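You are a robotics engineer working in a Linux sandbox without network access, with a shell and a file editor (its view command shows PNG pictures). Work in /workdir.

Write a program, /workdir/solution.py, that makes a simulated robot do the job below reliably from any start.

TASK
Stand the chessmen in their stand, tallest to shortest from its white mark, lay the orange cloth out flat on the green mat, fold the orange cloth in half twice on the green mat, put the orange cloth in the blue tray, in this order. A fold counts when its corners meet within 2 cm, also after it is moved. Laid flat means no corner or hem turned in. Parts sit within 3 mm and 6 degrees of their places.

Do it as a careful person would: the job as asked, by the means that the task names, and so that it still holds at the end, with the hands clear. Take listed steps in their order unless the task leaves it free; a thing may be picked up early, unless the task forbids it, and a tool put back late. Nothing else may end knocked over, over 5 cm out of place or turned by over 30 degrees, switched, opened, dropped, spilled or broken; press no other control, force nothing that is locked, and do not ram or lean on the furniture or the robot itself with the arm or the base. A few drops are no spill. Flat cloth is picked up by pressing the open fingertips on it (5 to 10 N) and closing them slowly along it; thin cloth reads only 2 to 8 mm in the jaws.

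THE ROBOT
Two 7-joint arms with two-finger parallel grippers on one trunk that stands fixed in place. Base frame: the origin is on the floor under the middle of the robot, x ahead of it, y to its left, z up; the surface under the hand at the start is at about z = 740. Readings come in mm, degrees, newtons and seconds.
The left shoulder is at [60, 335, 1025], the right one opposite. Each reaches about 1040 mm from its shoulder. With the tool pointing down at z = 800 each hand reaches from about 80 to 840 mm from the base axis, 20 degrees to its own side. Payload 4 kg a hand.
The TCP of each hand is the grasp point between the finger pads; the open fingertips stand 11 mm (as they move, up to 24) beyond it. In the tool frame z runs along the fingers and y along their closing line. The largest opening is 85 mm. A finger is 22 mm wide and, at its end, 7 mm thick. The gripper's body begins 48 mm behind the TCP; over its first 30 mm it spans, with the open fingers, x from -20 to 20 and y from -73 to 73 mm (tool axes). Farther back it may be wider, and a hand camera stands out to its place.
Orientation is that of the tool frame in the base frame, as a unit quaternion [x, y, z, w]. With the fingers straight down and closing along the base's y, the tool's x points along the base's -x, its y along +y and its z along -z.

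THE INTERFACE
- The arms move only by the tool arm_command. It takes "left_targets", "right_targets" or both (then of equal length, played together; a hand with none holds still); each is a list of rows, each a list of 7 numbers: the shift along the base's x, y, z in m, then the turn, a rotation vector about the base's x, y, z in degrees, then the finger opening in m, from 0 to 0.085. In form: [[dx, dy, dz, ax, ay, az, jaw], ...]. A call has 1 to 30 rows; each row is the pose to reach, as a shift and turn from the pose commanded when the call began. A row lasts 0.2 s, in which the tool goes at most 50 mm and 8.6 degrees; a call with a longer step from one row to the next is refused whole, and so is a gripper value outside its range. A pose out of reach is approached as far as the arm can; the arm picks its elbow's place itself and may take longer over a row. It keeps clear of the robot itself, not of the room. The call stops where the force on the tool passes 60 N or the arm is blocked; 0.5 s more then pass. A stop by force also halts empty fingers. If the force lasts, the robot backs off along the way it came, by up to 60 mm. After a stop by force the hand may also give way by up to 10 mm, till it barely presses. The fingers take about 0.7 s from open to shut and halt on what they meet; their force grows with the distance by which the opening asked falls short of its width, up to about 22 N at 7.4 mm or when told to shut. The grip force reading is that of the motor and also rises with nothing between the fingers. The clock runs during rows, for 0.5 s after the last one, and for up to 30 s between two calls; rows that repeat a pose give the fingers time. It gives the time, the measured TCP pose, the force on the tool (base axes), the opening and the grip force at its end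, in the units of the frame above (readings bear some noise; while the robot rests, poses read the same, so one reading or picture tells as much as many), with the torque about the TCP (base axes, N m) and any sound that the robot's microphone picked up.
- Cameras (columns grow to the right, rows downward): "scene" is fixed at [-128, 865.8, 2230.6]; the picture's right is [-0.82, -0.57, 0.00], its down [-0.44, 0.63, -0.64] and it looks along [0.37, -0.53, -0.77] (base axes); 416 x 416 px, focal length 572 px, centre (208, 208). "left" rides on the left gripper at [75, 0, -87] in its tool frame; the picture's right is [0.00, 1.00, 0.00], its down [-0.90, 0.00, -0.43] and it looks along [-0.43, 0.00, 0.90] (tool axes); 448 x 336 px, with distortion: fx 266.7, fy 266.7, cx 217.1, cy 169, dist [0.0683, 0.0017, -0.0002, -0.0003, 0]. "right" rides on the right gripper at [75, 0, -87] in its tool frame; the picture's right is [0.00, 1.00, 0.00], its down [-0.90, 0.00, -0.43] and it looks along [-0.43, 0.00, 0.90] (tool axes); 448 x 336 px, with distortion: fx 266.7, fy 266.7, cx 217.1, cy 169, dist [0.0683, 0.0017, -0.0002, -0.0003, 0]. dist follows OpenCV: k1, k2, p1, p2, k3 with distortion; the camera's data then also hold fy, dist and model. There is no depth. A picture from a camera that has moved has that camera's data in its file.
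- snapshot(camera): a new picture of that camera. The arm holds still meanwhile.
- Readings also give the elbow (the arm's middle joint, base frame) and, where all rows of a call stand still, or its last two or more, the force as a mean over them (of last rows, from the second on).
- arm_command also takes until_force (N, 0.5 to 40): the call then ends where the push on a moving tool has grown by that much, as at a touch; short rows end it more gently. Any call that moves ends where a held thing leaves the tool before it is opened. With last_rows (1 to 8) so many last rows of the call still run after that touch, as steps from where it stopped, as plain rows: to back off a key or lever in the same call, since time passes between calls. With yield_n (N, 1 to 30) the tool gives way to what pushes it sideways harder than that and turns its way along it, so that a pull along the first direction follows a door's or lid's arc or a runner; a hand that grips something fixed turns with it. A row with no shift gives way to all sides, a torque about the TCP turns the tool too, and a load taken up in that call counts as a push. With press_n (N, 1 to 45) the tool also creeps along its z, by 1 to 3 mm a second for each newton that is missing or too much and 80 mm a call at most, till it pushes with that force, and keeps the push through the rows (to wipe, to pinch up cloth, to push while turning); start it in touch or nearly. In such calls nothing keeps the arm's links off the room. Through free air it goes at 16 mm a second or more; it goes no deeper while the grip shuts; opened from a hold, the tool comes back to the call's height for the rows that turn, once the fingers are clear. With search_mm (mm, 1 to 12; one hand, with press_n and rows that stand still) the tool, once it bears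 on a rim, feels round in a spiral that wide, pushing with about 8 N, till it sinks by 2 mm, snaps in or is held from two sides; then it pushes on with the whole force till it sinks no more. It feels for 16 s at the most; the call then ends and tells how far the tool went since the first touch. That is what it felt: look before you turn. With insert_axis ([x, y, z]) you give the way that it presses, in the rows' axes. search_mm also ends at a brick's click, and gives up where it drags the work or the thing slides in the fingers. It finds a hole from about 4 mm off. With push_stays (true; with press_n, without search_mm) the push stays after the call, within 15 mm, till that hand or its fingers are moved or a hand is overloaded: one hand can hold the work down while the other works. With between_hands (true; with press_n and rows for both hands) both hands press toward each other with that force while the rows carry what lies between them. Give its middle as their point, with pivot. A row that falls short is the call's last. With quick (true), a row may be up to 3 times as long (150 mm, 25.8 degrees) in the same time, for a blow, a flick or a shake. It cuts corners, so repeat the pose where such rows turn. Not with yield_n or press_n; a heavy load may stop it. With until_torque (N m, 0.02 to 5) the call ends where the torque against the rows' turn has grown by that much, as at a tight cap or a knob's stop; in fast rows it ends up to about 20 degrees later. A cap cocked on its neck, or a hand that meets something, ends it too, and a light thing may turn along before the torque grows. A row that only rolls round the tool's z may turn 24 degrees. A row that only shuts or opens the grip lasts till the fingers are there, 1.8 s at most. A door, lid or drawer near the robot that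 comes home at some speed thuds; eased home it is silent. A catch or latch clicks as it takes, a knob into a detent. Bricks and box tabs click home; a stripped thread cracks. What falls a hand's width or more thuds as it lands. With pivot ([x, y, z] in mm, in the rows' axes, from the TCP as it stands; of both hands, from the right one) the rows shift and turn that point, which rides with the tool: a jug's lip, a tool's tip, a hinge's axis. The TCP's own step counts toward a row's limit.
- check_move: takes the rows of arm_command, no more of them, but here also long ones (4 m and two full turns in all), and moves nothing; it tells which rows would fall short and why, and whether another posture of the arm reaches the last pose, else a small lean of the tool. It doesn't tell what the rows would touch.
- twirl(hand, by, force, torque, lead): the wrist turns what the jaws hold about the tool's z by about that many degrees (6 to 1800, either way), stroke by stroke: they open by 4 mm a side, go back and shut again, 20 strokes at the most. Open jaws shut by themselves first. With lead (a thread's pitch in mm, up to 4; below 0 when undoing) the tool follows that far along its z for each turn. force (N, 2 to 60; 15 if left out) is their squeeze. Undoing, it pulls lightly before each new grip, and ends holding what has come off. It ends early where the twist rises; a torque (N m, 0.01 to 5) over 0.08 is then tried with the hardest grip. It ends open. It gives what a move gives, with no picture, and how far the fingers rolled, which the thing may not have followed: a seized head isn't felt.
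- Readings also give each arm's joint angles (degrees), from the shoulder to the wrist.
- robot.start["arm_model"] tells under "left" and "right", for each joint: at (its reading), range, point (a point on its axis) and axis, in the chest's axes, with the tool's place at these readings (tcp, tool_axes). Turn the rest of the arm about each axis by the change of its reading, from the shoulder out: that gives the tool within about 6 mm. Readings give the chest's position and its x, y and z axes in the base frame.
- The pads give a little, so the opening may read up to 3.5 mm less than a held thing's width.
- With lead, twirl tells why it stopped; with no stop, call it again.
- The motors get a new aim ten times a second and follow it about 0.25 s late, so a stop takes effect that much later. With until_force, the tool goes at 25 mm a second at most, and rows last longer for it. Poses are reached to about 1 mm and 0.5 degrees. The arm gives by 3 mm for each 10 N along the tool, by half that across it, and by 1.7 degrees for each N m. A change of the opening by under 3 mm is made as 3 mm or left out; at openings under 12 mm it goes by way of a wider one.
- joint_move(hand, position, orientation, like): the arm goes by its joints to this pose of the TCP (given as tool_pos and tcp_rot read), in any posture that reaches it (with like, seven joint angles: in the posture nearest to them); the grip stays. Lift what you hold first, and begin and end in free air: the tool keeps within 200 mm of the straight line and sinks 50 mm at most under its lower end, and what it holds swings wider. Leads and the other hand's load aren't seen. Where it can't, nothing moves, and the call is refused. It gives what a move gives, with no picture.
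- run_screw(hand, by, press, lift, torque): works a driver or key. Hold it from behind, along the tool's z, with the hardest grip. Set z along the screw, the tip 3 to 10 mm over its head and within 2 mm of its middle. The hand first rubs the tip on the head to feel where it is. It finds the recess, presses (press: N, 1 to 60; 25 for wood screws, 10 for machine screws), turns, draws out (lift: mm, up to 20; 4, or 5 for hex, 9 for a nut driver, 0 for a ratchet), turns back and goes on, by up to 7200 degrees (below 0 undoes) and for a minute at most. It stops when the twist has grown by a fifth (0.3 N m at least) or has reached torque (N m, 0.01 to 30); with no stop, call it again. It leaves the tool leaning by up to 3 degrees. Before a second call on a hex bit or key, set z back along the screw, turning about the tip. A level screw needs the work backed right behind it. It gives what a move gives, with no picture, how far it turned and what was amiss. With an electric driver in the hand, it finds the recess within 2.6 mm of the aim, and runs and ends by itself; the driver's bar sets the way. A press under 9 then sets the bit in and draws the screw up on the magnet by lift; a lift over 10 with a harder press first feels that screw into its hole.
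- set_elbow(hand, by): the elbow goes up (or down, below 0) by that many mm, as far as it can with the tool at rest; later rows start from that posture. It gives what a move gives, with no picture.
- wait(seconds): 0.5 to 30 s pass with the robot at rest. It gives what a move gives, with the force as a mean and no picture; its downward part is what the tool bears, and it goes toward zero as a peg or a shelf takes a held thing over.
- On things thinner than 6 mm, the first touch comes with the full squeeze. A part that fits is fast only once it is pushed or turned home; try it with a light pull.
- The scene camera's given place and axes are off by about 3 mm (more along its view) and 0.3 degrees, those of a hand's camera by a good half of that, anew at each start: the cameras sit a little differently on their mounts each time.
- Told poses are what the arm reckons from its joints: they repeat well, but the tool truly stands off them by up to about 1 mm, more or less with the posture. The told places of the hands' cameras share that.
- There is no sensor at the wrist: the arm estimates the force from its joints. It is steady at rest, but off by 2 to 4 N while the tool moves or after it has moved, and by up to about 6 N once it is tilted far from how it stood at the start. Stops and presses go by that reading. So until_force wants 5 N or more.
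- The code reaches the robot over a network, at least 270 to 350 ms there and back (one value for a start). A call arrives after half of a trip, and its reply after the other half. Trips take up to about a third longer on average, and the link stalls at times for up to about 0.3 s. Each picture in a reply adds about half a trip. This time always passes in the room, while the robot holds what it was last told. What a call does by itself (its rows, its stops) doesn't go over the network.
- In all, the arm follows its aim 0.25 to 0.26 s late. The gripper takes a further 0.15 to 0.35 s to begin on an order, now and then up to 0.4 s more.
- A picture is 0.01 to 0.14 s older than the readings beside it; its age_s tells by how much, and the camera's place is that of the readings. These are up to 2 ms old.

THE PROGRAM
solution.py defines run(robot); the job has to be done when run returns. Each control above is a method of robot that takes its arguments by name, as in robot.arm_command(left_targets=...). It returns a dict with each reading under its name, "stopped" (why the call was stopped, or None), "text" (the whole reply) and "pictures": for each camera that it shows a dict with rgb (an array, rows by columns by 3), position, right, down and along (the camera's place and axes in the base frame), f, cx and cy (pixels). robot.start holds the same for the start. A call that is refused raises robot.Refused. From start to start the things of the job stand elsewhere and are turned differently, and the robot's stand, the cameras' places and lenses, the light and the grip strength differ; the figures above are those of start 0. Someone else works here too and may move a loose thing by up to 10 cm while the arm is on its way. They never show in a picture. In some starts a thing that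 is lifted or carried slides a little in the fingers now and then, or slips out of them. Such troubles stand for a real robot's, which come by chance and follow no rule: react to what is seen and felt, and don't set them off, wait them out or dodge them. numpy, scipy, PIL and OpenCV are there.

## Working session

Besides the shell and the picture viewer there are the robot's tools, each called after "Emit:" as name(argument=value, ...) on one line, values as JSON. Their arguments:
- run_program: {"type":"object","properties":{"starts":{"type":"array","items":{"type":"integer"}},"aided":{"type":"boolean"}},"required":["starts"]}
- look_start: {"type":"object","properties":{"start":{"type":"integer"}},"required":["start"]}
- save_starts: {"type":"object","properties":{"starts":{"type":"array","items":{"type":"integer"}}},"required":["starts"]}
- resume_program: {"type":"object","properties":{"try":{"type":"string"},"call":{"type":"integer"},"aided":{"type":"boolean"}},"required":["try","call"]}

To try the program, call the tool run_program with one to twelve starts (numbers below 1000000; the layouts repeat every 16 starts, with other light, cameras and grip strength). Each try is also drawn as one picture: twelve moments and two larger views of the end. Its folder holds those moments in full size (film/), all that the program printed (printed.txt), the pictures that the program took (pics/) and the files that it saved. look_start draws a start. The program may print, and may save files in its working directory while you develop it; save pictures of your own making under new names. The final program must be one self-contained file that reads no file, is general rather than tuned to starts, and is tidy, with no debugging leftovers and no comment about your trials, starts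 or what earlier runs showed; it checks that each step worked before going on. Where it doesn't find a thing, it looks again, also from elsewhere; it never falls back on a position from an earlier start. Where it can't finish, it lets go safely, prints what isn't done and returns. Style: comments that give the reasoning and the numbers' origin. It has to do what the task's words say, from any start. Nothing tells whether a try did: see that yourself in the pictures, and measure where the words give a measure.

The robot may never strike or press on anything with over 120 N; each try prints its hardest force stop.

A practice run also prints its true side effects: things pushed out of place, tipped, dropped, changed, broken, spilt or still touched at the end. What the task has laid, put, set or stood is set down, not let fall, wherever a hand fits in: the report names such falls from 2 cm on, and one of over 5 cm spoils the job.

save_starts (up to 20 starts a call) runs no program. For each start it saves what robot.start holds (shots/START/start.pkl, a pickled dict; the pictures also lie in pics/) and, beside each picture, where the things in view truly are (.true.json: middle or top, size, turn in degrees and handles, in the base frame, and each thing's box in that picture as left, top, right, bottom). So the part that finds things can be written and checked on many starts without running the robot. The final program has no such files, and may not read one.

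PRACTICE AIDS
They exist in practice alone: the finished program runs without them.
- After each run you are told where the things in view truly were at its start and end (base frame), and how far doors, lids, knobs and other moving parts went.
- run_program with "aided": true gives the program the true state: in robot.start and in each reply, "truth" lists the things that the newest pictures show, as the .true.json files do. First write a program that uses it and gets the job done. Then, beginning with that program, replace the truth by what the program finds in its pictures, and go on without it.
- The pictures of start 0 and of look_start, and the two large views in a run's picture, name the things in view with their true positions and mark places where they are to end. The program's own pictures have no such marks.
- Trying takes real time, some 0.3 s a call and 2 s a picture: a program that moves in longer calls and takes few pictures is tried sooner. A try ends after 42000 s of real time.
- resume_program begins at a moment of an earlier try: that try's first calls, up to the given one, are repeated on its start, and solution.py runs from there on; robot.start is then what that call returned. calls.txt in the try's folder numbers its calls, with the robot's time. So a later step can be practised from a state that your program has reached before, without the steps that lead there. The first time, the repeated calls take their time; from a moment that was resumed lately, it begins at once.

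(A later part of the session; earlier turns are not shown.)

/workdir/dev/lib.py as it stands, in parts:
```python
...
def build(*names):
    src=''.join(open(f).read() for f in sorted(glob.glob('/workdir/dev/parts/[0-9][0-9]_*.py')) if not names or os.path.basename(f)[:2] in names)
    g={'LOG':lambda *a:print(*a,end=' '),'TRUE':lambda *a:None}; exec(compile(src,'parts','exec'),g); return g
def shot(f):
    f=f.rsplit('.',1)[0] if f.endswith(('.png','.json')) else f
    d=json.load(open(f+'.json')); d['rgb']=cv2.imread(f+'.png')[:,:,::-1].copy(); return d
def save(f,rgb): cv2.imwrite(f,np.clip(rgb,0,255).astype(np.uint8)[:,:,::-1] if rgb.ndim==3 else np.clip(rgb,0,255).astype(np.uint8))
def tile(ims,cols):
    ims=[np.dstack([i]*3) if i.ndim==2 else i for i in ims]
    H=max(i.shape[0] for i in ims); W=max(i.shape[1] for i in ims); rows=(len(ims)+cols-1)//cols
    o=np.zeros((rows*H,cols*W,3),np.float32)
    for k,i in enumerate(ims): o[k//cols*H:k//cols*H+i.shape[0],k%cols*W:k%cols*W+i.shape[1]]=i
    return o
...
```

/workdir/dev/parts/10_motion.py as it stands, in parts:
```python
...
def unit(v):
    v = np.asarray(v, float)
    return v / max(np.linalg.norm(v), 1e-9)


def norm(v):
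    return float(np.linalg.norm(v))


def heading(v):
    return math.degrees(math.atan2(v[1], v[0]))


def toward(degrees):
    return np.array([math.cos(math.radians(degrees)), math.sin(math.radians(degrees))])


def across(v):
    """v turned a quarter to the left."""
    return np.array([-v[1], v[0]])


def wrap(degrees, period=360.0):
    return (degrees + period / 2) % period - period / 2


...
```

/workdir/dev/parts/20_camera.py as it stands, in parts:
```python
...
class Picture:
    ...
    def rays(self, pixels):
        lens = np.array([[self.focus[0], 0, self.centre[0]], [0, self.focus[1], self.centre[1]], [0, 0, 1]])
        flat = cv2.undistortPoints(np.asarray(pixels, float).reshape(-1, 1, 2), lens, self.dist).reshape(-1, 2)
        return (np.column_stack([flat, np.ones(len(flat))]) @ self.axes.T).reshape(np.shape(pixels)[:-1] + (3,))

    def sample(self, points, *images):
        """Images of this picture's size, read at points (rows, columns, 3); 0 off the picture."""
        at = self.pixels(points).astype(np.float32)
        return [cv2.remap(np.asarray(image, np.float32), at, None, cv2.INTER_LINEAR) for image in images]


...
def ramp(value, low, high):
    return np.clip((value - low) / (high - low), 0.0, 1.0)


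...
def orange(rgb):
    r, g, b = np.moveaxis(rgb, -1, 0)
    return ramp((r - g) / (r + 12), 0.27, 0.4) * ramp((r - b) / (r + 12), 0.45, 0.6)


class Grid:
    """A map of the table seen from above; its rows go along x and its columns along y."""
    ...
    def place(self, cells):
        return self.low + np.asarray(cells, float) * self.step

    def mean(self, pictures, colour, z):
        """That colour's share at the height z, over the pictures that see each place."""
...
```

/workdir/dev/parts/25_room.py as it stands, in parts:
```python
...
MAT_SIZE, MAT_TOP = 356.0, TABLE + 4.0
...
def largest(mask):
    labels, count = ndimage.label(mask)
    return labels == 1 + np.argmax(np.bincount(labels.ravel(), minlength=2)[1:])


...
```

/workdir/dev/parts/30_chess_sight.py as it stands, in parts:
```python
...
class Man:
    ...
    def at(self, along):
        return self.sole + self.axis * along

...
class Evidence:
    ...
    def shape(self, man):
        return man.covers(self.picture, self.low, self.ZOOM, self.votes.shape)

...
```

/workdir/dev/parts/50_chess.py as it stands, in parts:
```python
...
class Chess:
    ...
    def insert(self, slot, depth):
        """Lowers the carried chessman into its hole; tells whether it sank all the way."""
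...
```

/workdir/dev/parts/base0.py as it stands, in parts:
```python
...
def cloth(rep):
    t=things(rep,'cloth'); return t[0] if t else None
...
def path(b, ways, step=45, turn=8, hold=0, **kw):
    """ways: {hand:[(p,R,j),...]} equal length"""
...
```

View /workdir/dev/v.png

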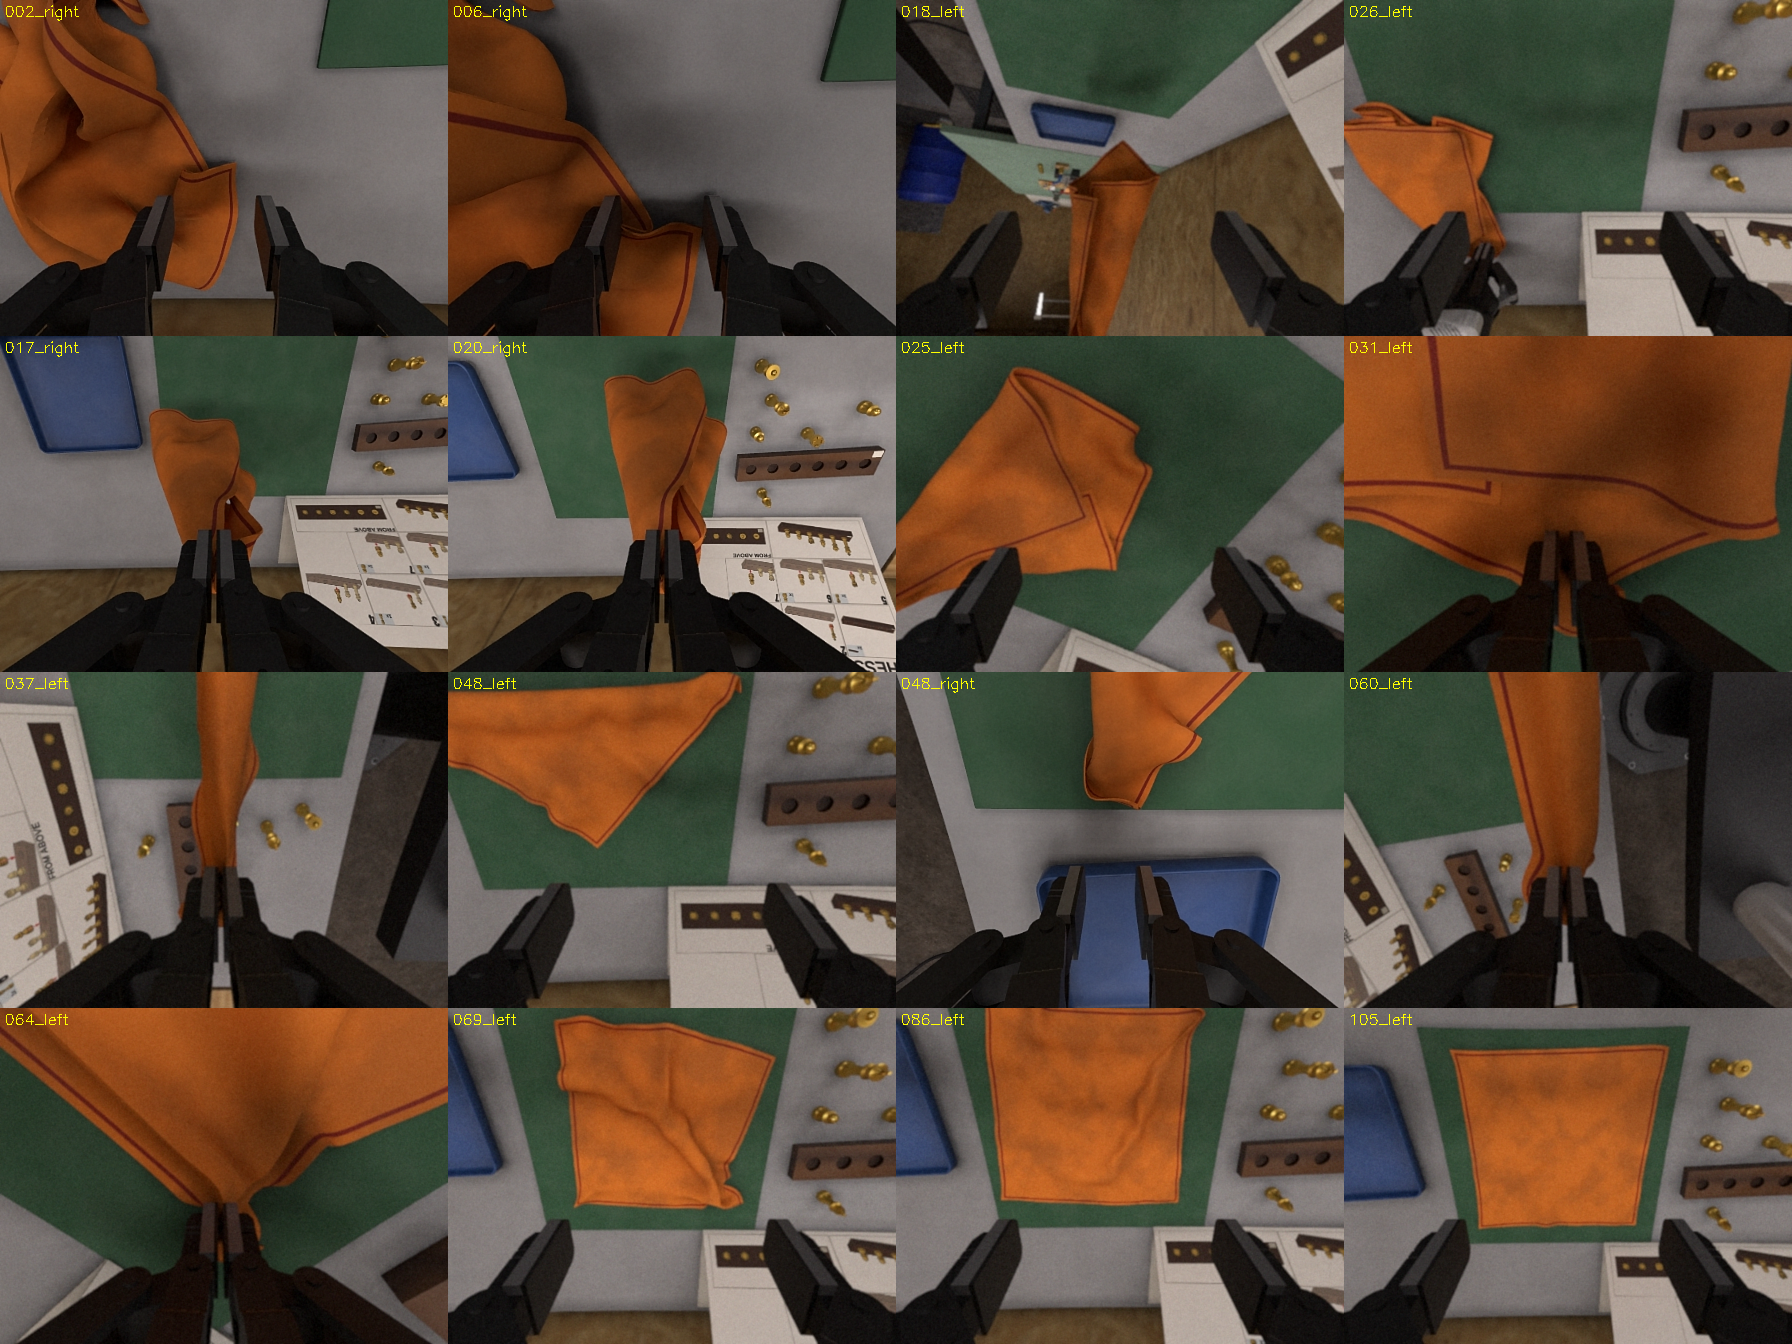

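```bash
cd /workdir && cat > dev/c1.py <<'E'
import sys; sys.path.insert(0,'/workdir/dev')
from lib import *
G=build('10','20','25')
fs=['005_start0/pics/025_left','006_start0/pics/048_left','007_start0/pics/069_left','003_start0/pics/002_right','027_start20/pics/003_right','027_start21/pics/003_right','027_start22/pics/003_right','027_start19/pics/007_right']
ims=[]
for f in fs:
    fl=glob.glob('/workdir/runs/'+f+'.png')
    if not fl: print('no',f); continue
    s=shot(fl[0]); g=G['white_balance']([shot('/workdir/runs/'+f.split('/')[0]+'/pics/000_'+f.split('_')[-1]) if os.path.exists('/workdir/runs/'+f.split('/')[0]+'/pics/000_left.png') else s])
    p=G['Picture'](s,85,g)
    o=G['orange'](p.soft)*p.free
    m=G['largest'](o>0.5); ys,xs=np.nonzero(m); r=p.rays(np.c_[xs,ys]); P=p.position+r*((746-p.position[2])/r[:,2:])
    c=(P.min(0)+P.max(0))[:2]/2
    grid=G['Grid'](c-200,c+200,1.0)
    rgb,=p.sample(grid.at(746),p.rgb)
    sm=cv2.GaussianBlur(rgb,(0,0),0.8)
    ratio=sm[...,1]/(sm[...,0]+5)
    med=np.median(ratio[G['orange'](sm)>0.5]); print(f,g,med,np.percentile(ratio[G['orange'](sm)>0.5],[1,5,25,75]).round(2).tolist())
    ims+=[rgb,np.clip((med+0.1-ratio)/0.3,0,1)*255]
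save('dev/v.png',tile(ims,4))
E
python3 dev/c1.py
```

```text
005_start0/pics/025_left [1.2 1.2 1.3] 0.51151395 [0.41, 0.45, 0.5, 0.53]
006_start0/pics/048_left [1.2 1.2 1.3] 0.5208454 [0.44, 0.48, 0.51, 0.53]
007_start0/pics/069_left [1.1 1.2 1.2] 0.5266225 [0.44, 0.47, 0.51, 0.54]
003_start0/pics/002_right [2.2 1.9 1.3] 0.41030496 [0.23, 0.32, 0.39, 0.43]
027_start20/pics/003_right [1.1 1.2 1.1] 0.50881815 [0.3, 0.36, 0.48, 0.52]
027_start21/pics/003_right [1.2 1.2 1.1] 0.5092989 [0.32, 0.4, 0.49, 0.53]
027_start22/pics/003_right [1.2 1.3 1.3] 0.5062431 [0.33, 0.39, 0.48, 0.53]
027_start19/pics/007_right [1.1 1.  1. ] 0.524078 [0.29, 0.41, 0.5, 0.54]
```

View /workdir/dev/v.png

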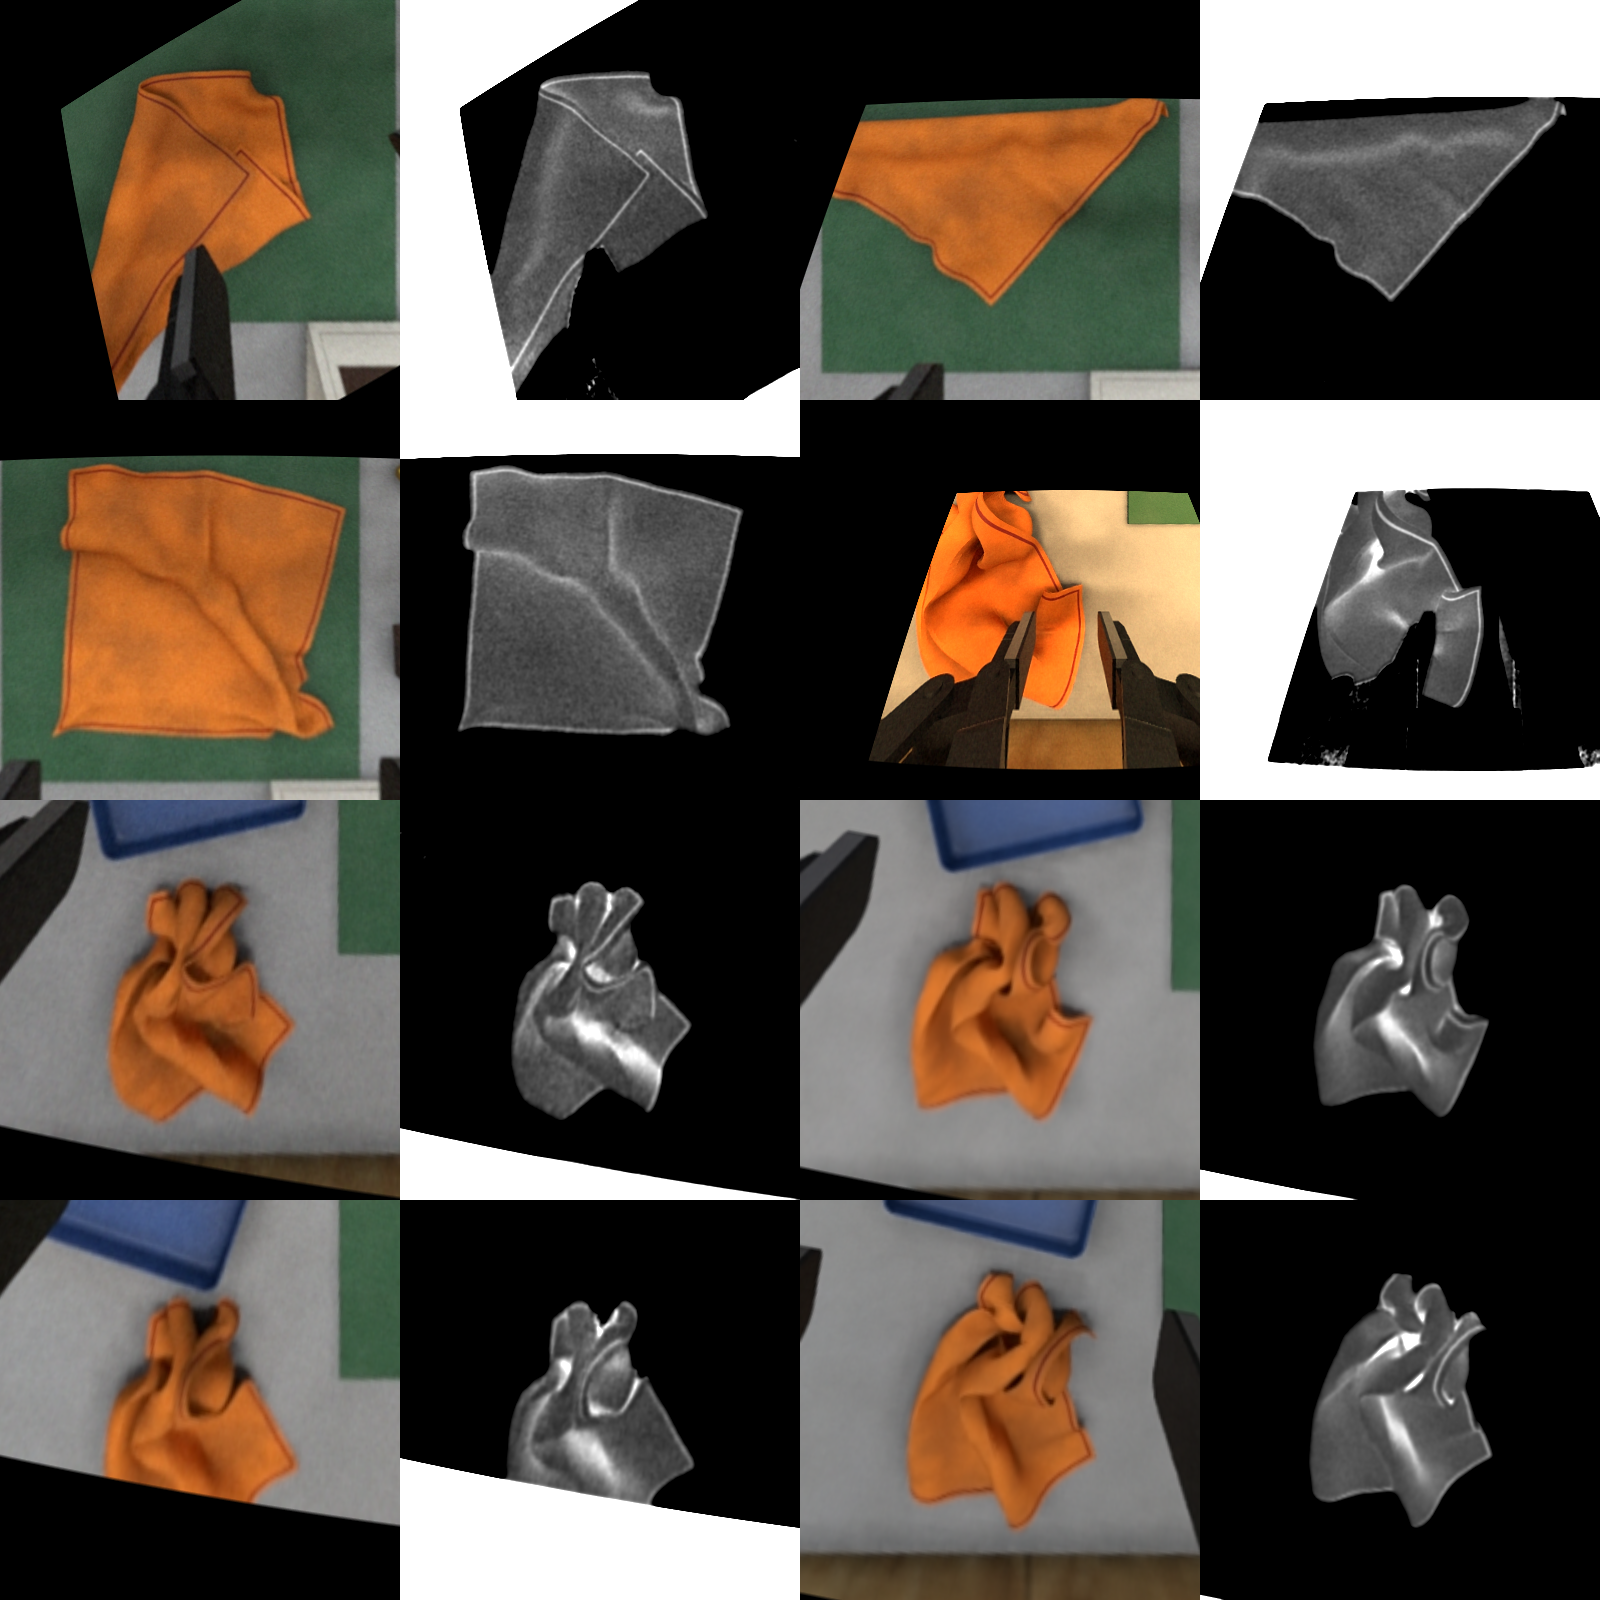

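```bash
cd /workdir && python3 - <<'E'
import json,glob,numpy as np
for s in range(16):
    T={}
    for f in glob.glob(f'shots/{s}/pics/*.true.json'):
        d=json.load(open(f)); d=d if isinstance(d,list) else d.get('things',d)
        for t in d: T[t['name']]=t
    def g(n):
        c=[t for k,t in T.items() if n in k]; return c[0] if c else None
    def P(t): return np.array(t.get('centre',t.get('top')))[:2] if t else None
    m,tr,cl,st=g('mat'),g('tray'),g('cloth'),g('stand')
    M=P(m); o=f'{s} mat {M.round()} '
    if tr: o+=f"tray {(P(tr)-M).round()} {tr.get('yaw')} "
    if cl: o+=f"heap {(P(cl)-M).round()} "
    if st:
        y=np.radians(st['yaw']); u=np.array([np.cos(y),np.sin(y)]); e=sorted([P(st)+u*130-M,P(st)-u*130-M],key=lambda v:v[1]); o+=f"stand end {e[0].round()} yaw {st['yaw']}"
    print(o)
print(list(T), cl)
E
```

```text
0 mat [512. -80.] tray [ -30. -326.] -87.0 heap [ 236. -317.] stand end [ 49. 215.] yaw -87.0
1 mat [ 562. -130.] tray [ -70. -349.] -83.0 heap [ 184. -283.] stand end [ 19. 250.] yaw -93.0
2 mat [512.  20.] tray [ -81. -359.] -86.0 heap [ 214. -340.] stand end [ 14. 248.] yaw -107.0
3 mat [462.  70.] tray [ -49. -336.] -104.0 heap [ 201. -343.] stand end [ 89. 236.] yaw 88.0
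4 mat [512. -30.] tray [ -46. -329.] -77.0 heap [ 203. -326.] stand end [ 16. 211.] yaw -90.0
5 mat [512.  20.] tray [ -69. -327.] -77.0 heap [ 168. -352.] stand end [139. 287.] yaw 126.0
6 mat [612. -30.] tray [ -53. -362.] -109.0 heap [ 196. -333.] stand end [ 24. 226.] yaw -91.0
7 mat [512. -80.] tray [ -64. -300.] -92.0 heap [ 242. -365.] stand end [104. 225.] yaw 83.0
8 mat [512.  20.] tray [ -74. -350.] -82.0 heap [ 185. -331.] stand end [ 51. 200.] yaw -91.0
9 mat [512.  70.] tray [ -75. -330.] -85.0 heap [ 193. -344.] stand end [ 45. 215.] yaw -94.0
10 mat [612. -80.] tray [ -56. -310.] -95.0 heap [ 223. -255.] stand end [ 45. 240.] yaw -81.0
11 mat [562. -30.] tray [ -51. -330.] -86.0 heap [ 213. -270.] stand end [ 36. 221.] yaw -92.0
12 mat [512. -30.] tray [ -76. -322.] -96.0 heap [ 229. -353.] stand end [ 85. 236.] yaw 80.0
13 mat [462. -80.] tray [ -37. -355.] -98.0 heap [ 195. -284.] stand end [ 64. 232.] yaw -90.0
14 mat [562.  20.] tray [ -54. -349.] -107.0 heap [ 256. -327.] stand end [ -6. 310.] yaw 78.0
15 mat [ 562. -130.] tray [ -51. -326.] -101.0 heap [ 187. -343.] stand end [ 28. 255.] yaw -86.0
['walnut display stand', 'brass king', 'brass queen', 'brass bishop', 'brass rook', 'brass pawn', 'orange cloth', 'green mat', 'blue tray', 'chessmen leaflet'] {'name': 'orange cloth', 'centre': [749.0, -473.0, 758.0], 'corners': [[662.0, -476.0, 758.0], [861.0, -555.0, 750.0], [856.0, -484.0, 743.0], [700.0, -394.0, 762.0]], 'top_z': 800.0, 'own_corners': [[706.0, -395.0, 745.0], [662.0, -476.0, 758.0], [847.0, -508.0, 741.0], [745.0, -390.0, 753.0]], 'lies_open': 0.28}
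```

```bash
cd /workdir && cat > dev/parts/60_cloth_sight.py <<'E'


# ---- Seeing the cloth

CLOTH_SIDE = 295.0
HEM = 6.0                                   # from an edge to the middle of the dark stripe along it
ORANGE = np.array([1.0, 0.5, 0.15])         # the cloth's white balanced colour
MAT_GREEN = np.array([0.52, 1.0, 0.62])


class Corner:
    """A place where two hem stripes meet: its tip, the ways of the two hems, and how surely it is a corner."""

    def __init__(self, vertex, hems, score, free):
        self.hems, self.score, self.free = hems, score, free       # free: it lies on no other part of the cloth
        self.inward = unit(hems[0] + hems[1])
        self.tip = vertex - self.inward * HEM * math.sqrt(2)

    def inside(self, depth):
        return self.tip + self.inward * depth

    def aims_at(self, xy):
        """By how many degrees the nearer of its hems misses that place."""
        return min(abs(wrap(heading(hem) - heading(xy - self.tip))) for hem in self.hems)


class ClothMap:
    """The cloth and its hem stripe from above, in cells of 1 mm, each from the picture that sees it best."""

    def __init__(self, pictures, low, high, z=MAT_TOP + 2.0):
        self.grid = Grid(low, high, 1.0)
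        points = self.grid.at(z)
        layers = [picture.sample(points, picture.rgb, picture.free) for picture in pictures]
        merits = np.array([(free > 0.99) / np.linalg.norm(points - picture.position, axis=-1)
                           for picture, (_, free) in zip(pictures, layers)])
        self.seen = merits.max(axis=0) > 0
        rgb = np.take_along_axis(np.array([rgb for rgb, _ in layers]), merits.argmax(axis=0)[None, ..., None], 0)[0]
        rgb = cv2.GaussianBlur(rgb * self.seen[..., None], (0, 0), 0.9)
        self.rgb = rgb  # DEBUG
        self.cloth = ndimage.binary_opening((orange(rgb) > 0.5) & self.seen, iterations=2)
        self.cloth &= largest(ndimage.binary_dilation(self.cloth, iterations=6))
        self.stripe = self.find_stripe(rgb)

    def find_stripe(self, rgb):
        """Blur mixes the stripe with the cloth and with what lies beside it. Measured square to both their
        colours, only the stripe is left; a top hat then takes out the broad red glow of creases."""
        beside = np.float32(self.seen & ~ndimage.binary_dilation(self.cloth, iterations=3))[..., None]
        ground = cv2.GaussianBlur(rgb * beside, (0, 0), 4.0) + 0.5 * MAT_GREEN
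        normal = np.cross(ORANGE, ground)
        normal /= np.linalg.norm(normal, axis=-1, keepdims=True)
        redness = np.float32((rgb * normal).sum(axis=-1) / (cv2.dilate(rgb[..., 0], np.ones((5, 5))) + 25.0))
        ridge = cv2.morphologyEx(redness, cv2.MORPH_TOPHAT, cv2.getStructuringElement(cv2.MORPH_ELLIPSE, (9, 9)))
        self.ridge = ridge  # DEBUG
        return ramp(ridge, 0.015, 0.05) * ndimage.binary_erosion(self.cloth)

    def read(self, image, xy):
        """That map's values at those places; 0 off the map."""
        cells = np.round(np.moveaxis(np.asarray(xy) - self.grid.low, -1, 0))
        return ndimage.map_coordinates(np.float32(image), cells.reshape(2, -1), order=0).reshape(cells.shape[1:])

    @property
    def points(self):
        return self.grid.xy[self.cloth]

    @property
    def openness(self):
        return self.cloth.sum() / CLOTH_SIDE ** 2

    def corners(self):
        """Places from which the stripe runs on in two ways about square to each other, and in no other."""
        places = self.grid.xy[self.stripe > 0.3]
        if not len(places):
            return []
        ways = np.array([toward(angle) for angle in range(0, 360, 10)])
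        rays = self.read(self.stripe, places[:, None, None] + ways[:, None] * np.arange(4.0, 25.0, 2.0)[:, None])
        arms = np.minimum(rays[..., :5].mean(axis=-1), rays[..., 5:].mean(axis=-1))
        behind = np.roll(rays[..., 1:5].mean(axis=-1), 18, axis=1)
        scores = np.array([(np.minimum(arms, np.roll(arms, -steps, 1)) - np.maximum(behind, np.roll(behind, -steps, 1))
                            - np.roll(arms, -(steps // 2), 1)) * (1.0 - 0.02 * (steps - 9) ** 2)
                           for steps in range(6, 12)]).transpose(1, 0, 2)
        best, found = scores.max(axis=(1, 2)), []
        while best.max() > 0.25:
            index = np.argmax(best)
            steps, first = np.unravel_index(np.argmax(scores[index]), scores.shape[1:])
            vertex, hems = places[index], ways[[first, (first + steps + 6) % 36]]
            outer = [not self.read(self.cloth, vertex + np.outer((6, 12, 18), hem) + side * across(hem) * 12.0).any()
                     for hem, side in zip(hems, (-1, 1))]
            # A hem that is folded over bends like a corner, but has its flap on one outer side.
            found.append(Corner(vertex, hems, best[index] * (0.75, 0.45, 1.0)[sum(outer)], all(outer)))
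            best[np.linalg.norm(places - vertex, axis=1) < 12.0] = 0.0
        return sorted(found, key=lambda corner: -corner.score)
E
cat >> dev/lib.py <<'E'
def draw(m,cs=None,truth=None,G=None):
    a=np.ascontiguousarray(m.rgb.copy()); b=np.dstack([m.stripe*255]*3).astype(np.float32); b[...,2]=np.maximum(b[...,2],m.cloth*90); b=np.ascontiguousarray(b)
    px=lambda p:tuple(int(round(v)) for v in (np.array(p[:2])-m.grid.low)[::-1])
    for c in (m.corners() if cs is None else cs):
        col=(0,255,0) if c.free else (0,255,255)
        for h in c.hems: cv2.line(a,px(c.tip),px(c.tip+h*22),col,1)
        cv2.putText(a,'%.2f'%c.score,px(c.tip+[-4,4]),0,0.45,(255,255,255),1)
    for t in (truth if truth is not None else []):
        for im in(a,b): cv2.circle(im,px(t),4,(255,0,255),1)
    return a,b
E
cat > dev/c1.py <<'E'
import sys,time; sys.path.insert(0,'/workdir/dev')
from lib import *
G=build('10','20','25','60')
fs=['005_start0/pics/025_left','006_start0/pics/048_left','007_start0/pics/069_left','003_start0/pics/002_right','027_start20/pics/003_right','027_start21/pics/003_right','027_start22/pics/003_right','014_start0/pics/105_left']
ims=[]
for f in fs:
    s=shot('/workdir/runs/'+f); r=f.split('/')[0]; r='003_start0' if r.endswith('start0') else r
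    g=G['white_balance']([shot('/workdir/runs/'+r+'/pics/000_'+f.split('_')[-1])])
    p=G['Picture'](s,85 if '002' not in f else 36,g)
    o=G['orange'](p.soft)*p.free
    m=G['largest'](o>0.5); ys,xs=np.nonzero(m); r=p.rays(np.c_[xs,ys]); P=p.position+r*((746-p.position[2])/r[:,2:])
    c=(P.min(0)+P.max(0))[:2]/2
    t=time.time(); M=G['ClothMap']([p],c-200,c+200); cs=M.corners(); print(f,'%.2f'%(time.time()-t),(np.median(M.rgb[M.cloth],axis=0)/np.median(M.rgb[M.cloth][:,0])*100),np.percentile(M.ridge[M.cloth],[50,90,97,99])*100,M.openness)
    ims+=draw(M,cs)
save('dev/v.png',tile(ims,4))
E
python3 dev/c1.py
```

```text
005_start0/pics/025_left 0.05 [100.   52.6  20.5] [0.4 1.2 2.2 2.7] 0.37521401896006895
006_start0/pics/048_left 0.04 [100.   53.4  20.5] [0.3 0.9 1.4 1.8] 0.4077334099396725
007_start0/pics/069_left 0.04 [100.   54.   21.7] [0.3 0.9 1.3 1.8] 0.7478310830221201
003_start0/pics/002_right 0.06 [100.   40.5   9.6] [0.2 1.4 3.9 4.9] 0.21239873599540363
027_start20/pics/003_right 0.04 [100.   52.3  21.6] [0.2 1.1 1.6 2.1] 0.32059752944556164
027_start21/pics/003_right 0.03 [100.   52.5  21.5] [0.1 0.7 1.3 1.7] 0.3114852054007469
027_start22/pics/003_right 0.04 [100.   51.3  19.8] [0.2 0.8 1.4 1.8] 0.26540649238724506
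014_start0/pics/105_left 0.04 [100.   55.1  21.8] [0.3 0.9 1.3 1.6] 0.9620798621085895
```

View /workdir/dev/v.png

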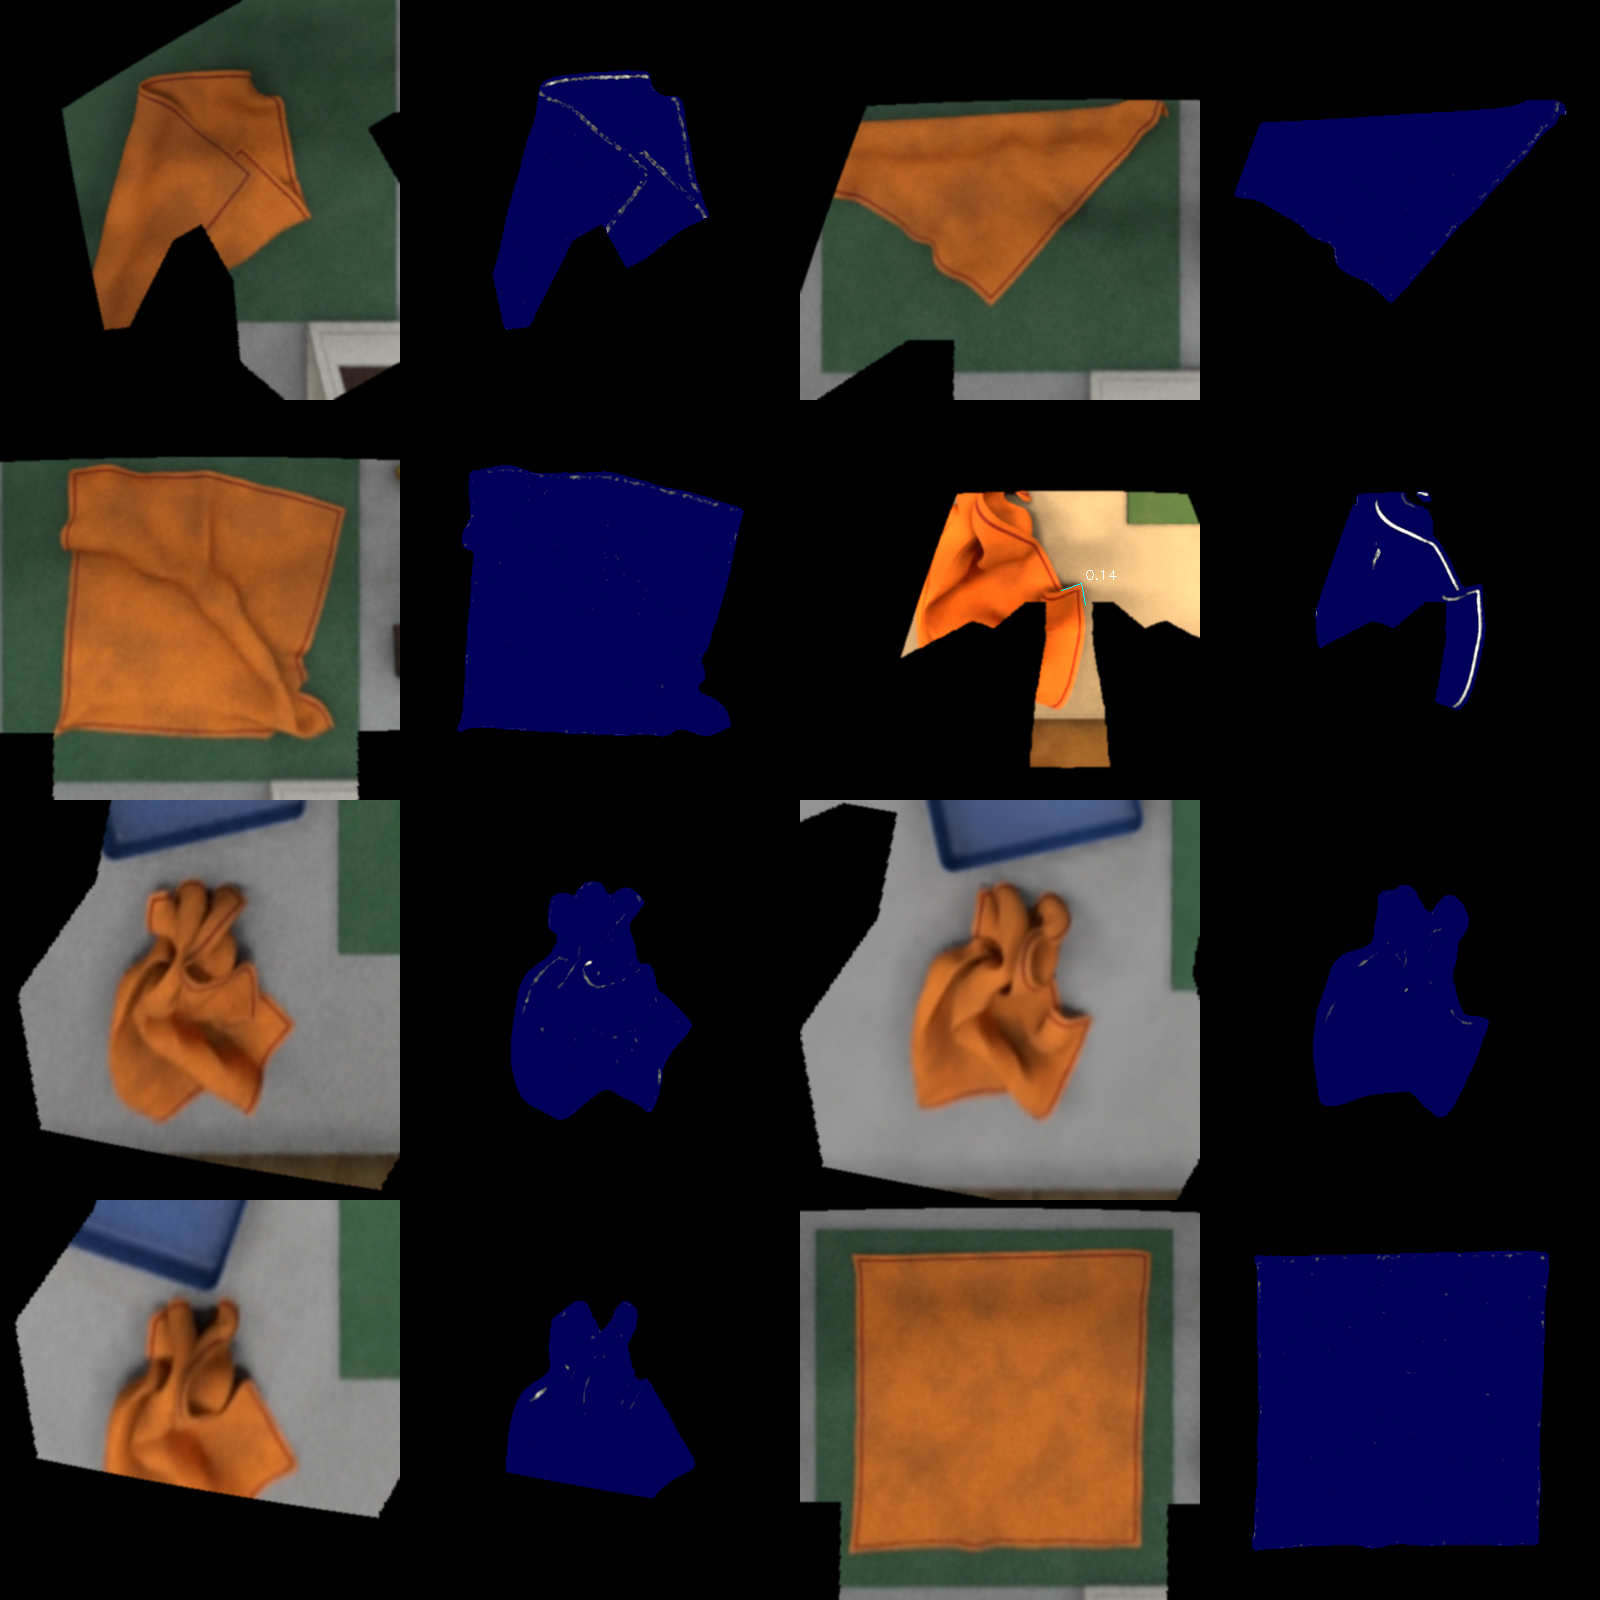

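```bash
cd /workdir && cat > dev/c2.py <<'E'
import sys,time; sys.path.insert(0,'/workdir/dev')
from lib import *
G=build('10','20','25','60')
fs=['005_start0/pics/025_left','007_start0/pics/069_left','027_start20/pics/003_right','027_start21/pics/003_right']
ims=[]
for f in fs:
    s=shot('/workdir/runs/'+f); r=f.split('/')[0]; r='003_start0' if r.endswith('start0') else r
    g=G['white_balance']([shot('/workdir/runs/'+r+'/pics/000_'+f.split('_')[-1])])
    p=G['Picture'](s,85 if '002' not in f else 36,g)
    o=G['orange'](p.soft)*p.free
    m=G['largest'](o>0.5); ys,xs=np.nonzero(m); r=p.rays(np.c_[xs,ys]); P=p.position+r*((746-p.position[2])/r[:,2:])
    c=(P.min(0)+P.max(0))[:2]/2
    M=G['ClothMap']([p],c-170,c+170); rgb=M.rgb; k=cv2.getStructuringElement(cv2.MORPH_ELLIPSE,(9,9))
    bh=lambda a:cv2.morphologyEx(np.float32(a),cv2.MORPH_BLACKHAT,k)
    lg=np.log(rgb+10)
    ims+=[rgb,bh(lg[...,1])/0.3*255*M.cloth,bh(lg[...,1]-lg[...,0])/0.2*255*M.cloth,np.minimum(bh(lg[...,1])/0.3,bh(lg[...,1]-lg[...,0])/0.13)*255*M.cloth,(bh(lg[...,1])-bh(lg[...,2]))/0.3*255*M.cloth]
save('dev/v.png',tile(ims,5))
E
python3 dev/c2.py
```

```text
(no output)
```

View /workdir/dev/v.png

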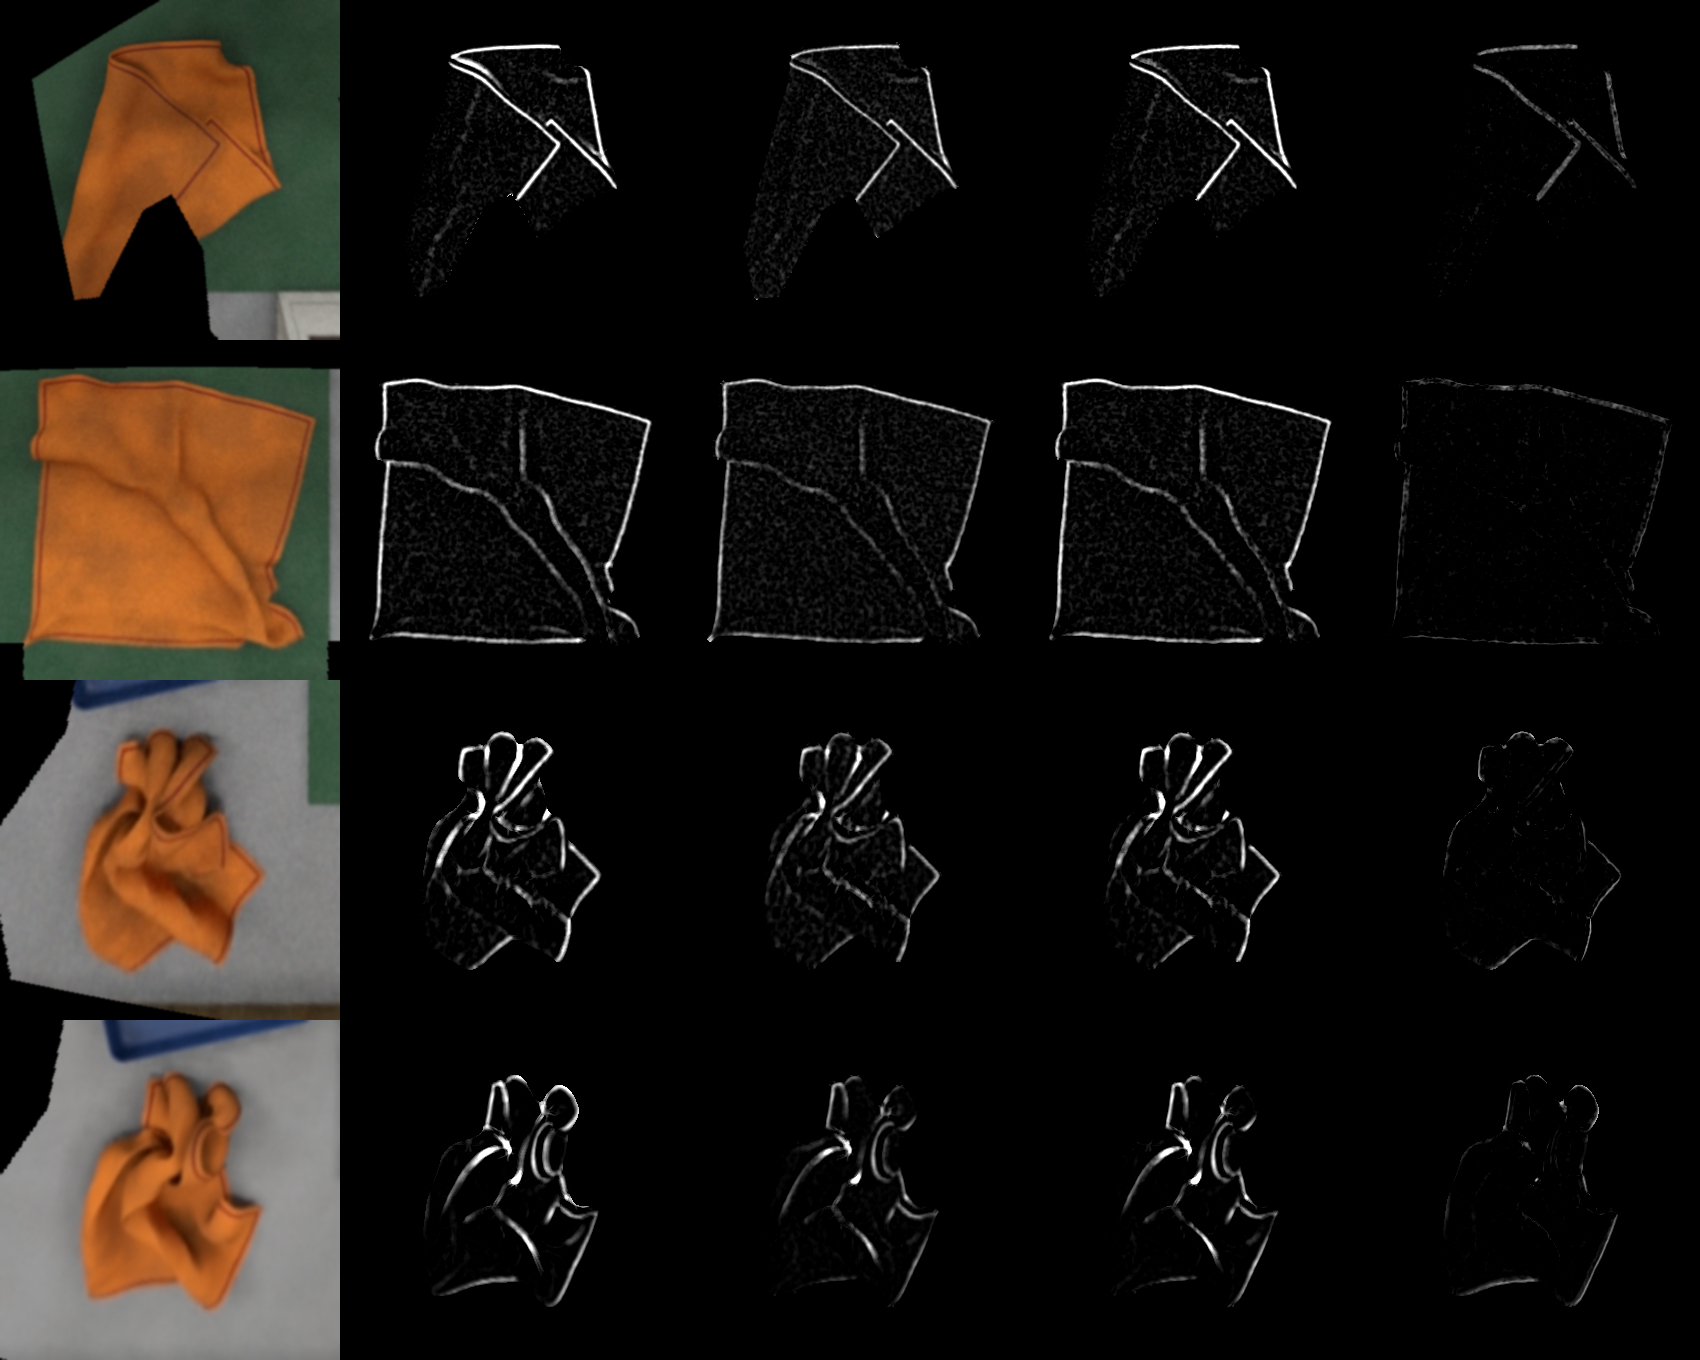

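```bash
cd /workdir && python3 - <<'E'
import re
p='dev/parts/60_cloth_sight.py'; s=open(p).read()
a=s.index('    def find_stripe'); b=s.index('    def read(')
s=s[:a]+'''    def find_stripe(self, rgb):
        """The stripe is a thin dip in green, of which cloth, mat and table have about as much.
        So is a crease, but that lies in a broad red glow."""
        disc = cv2.getStructuringElement(cv2.MORPH_ELLIPSE, (9, 9))
        red, green_part = np.log(rgb[..., 0] + 10.0), np.log(rgb[..., 1] + 10.0)
        dip = cv2.morphologyEx(green_part, cv2.MORPH_BLACKHAT, disc)
        hue = cv2.morphologyEx(green_part - red, cv2.MORPH_CLOSE, disc)
        glow = np.median(hue[self.cloth]) - hue if self.cloth.any() else hue
        return ramp(dip, 0.06, 0.2) * (1.0 - ramp(glow, 0.05, 0.14)) * ndimage.binary_erosion(self.cloth)

'''+s[b:]
s=s.replace('''ORANGE = np.array([1.0, 0.5, 0.15])         # the cloth's white balanced colour
MAT_GREEN = np.array([0.52, 1.0, 0.62])
''','')
open(p,'w').write(s)
E
sed -i 's/np.percentile(M.ridge\[M.cloth\],\[50,90,97,99\])\*100,//' dev/c1.py; python3 dev/c1.py
```

```text
005_start0/pics/025_left 0.08 [100.   52.6  20.5] 0.37521401896006895
006_start0/pics/048_left 0.04 [100.   53.4  20.5] 0.4077334099396725
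007_start0/pics/069_left 0.10 [100.   54.   21.7] 0.7478310830221201
003_start0/pics/002_right 0.05 [100.   40.5   9.6] 0.21239873599540363
027_start20/pics/003_right 0.06 [100.   52.3  21.6] 0.32059752944556164
027_start21/pics/003_right 0.06 [100.   52.5  21.5] 0.3114852054007469
027_start22/pics/003_right 0.05 [100.   51.3  19.8] 0.26540649238724506
014_start0/pics/105_left 0.08 [100.   55.1  21.8] 0.9620798621085895
```

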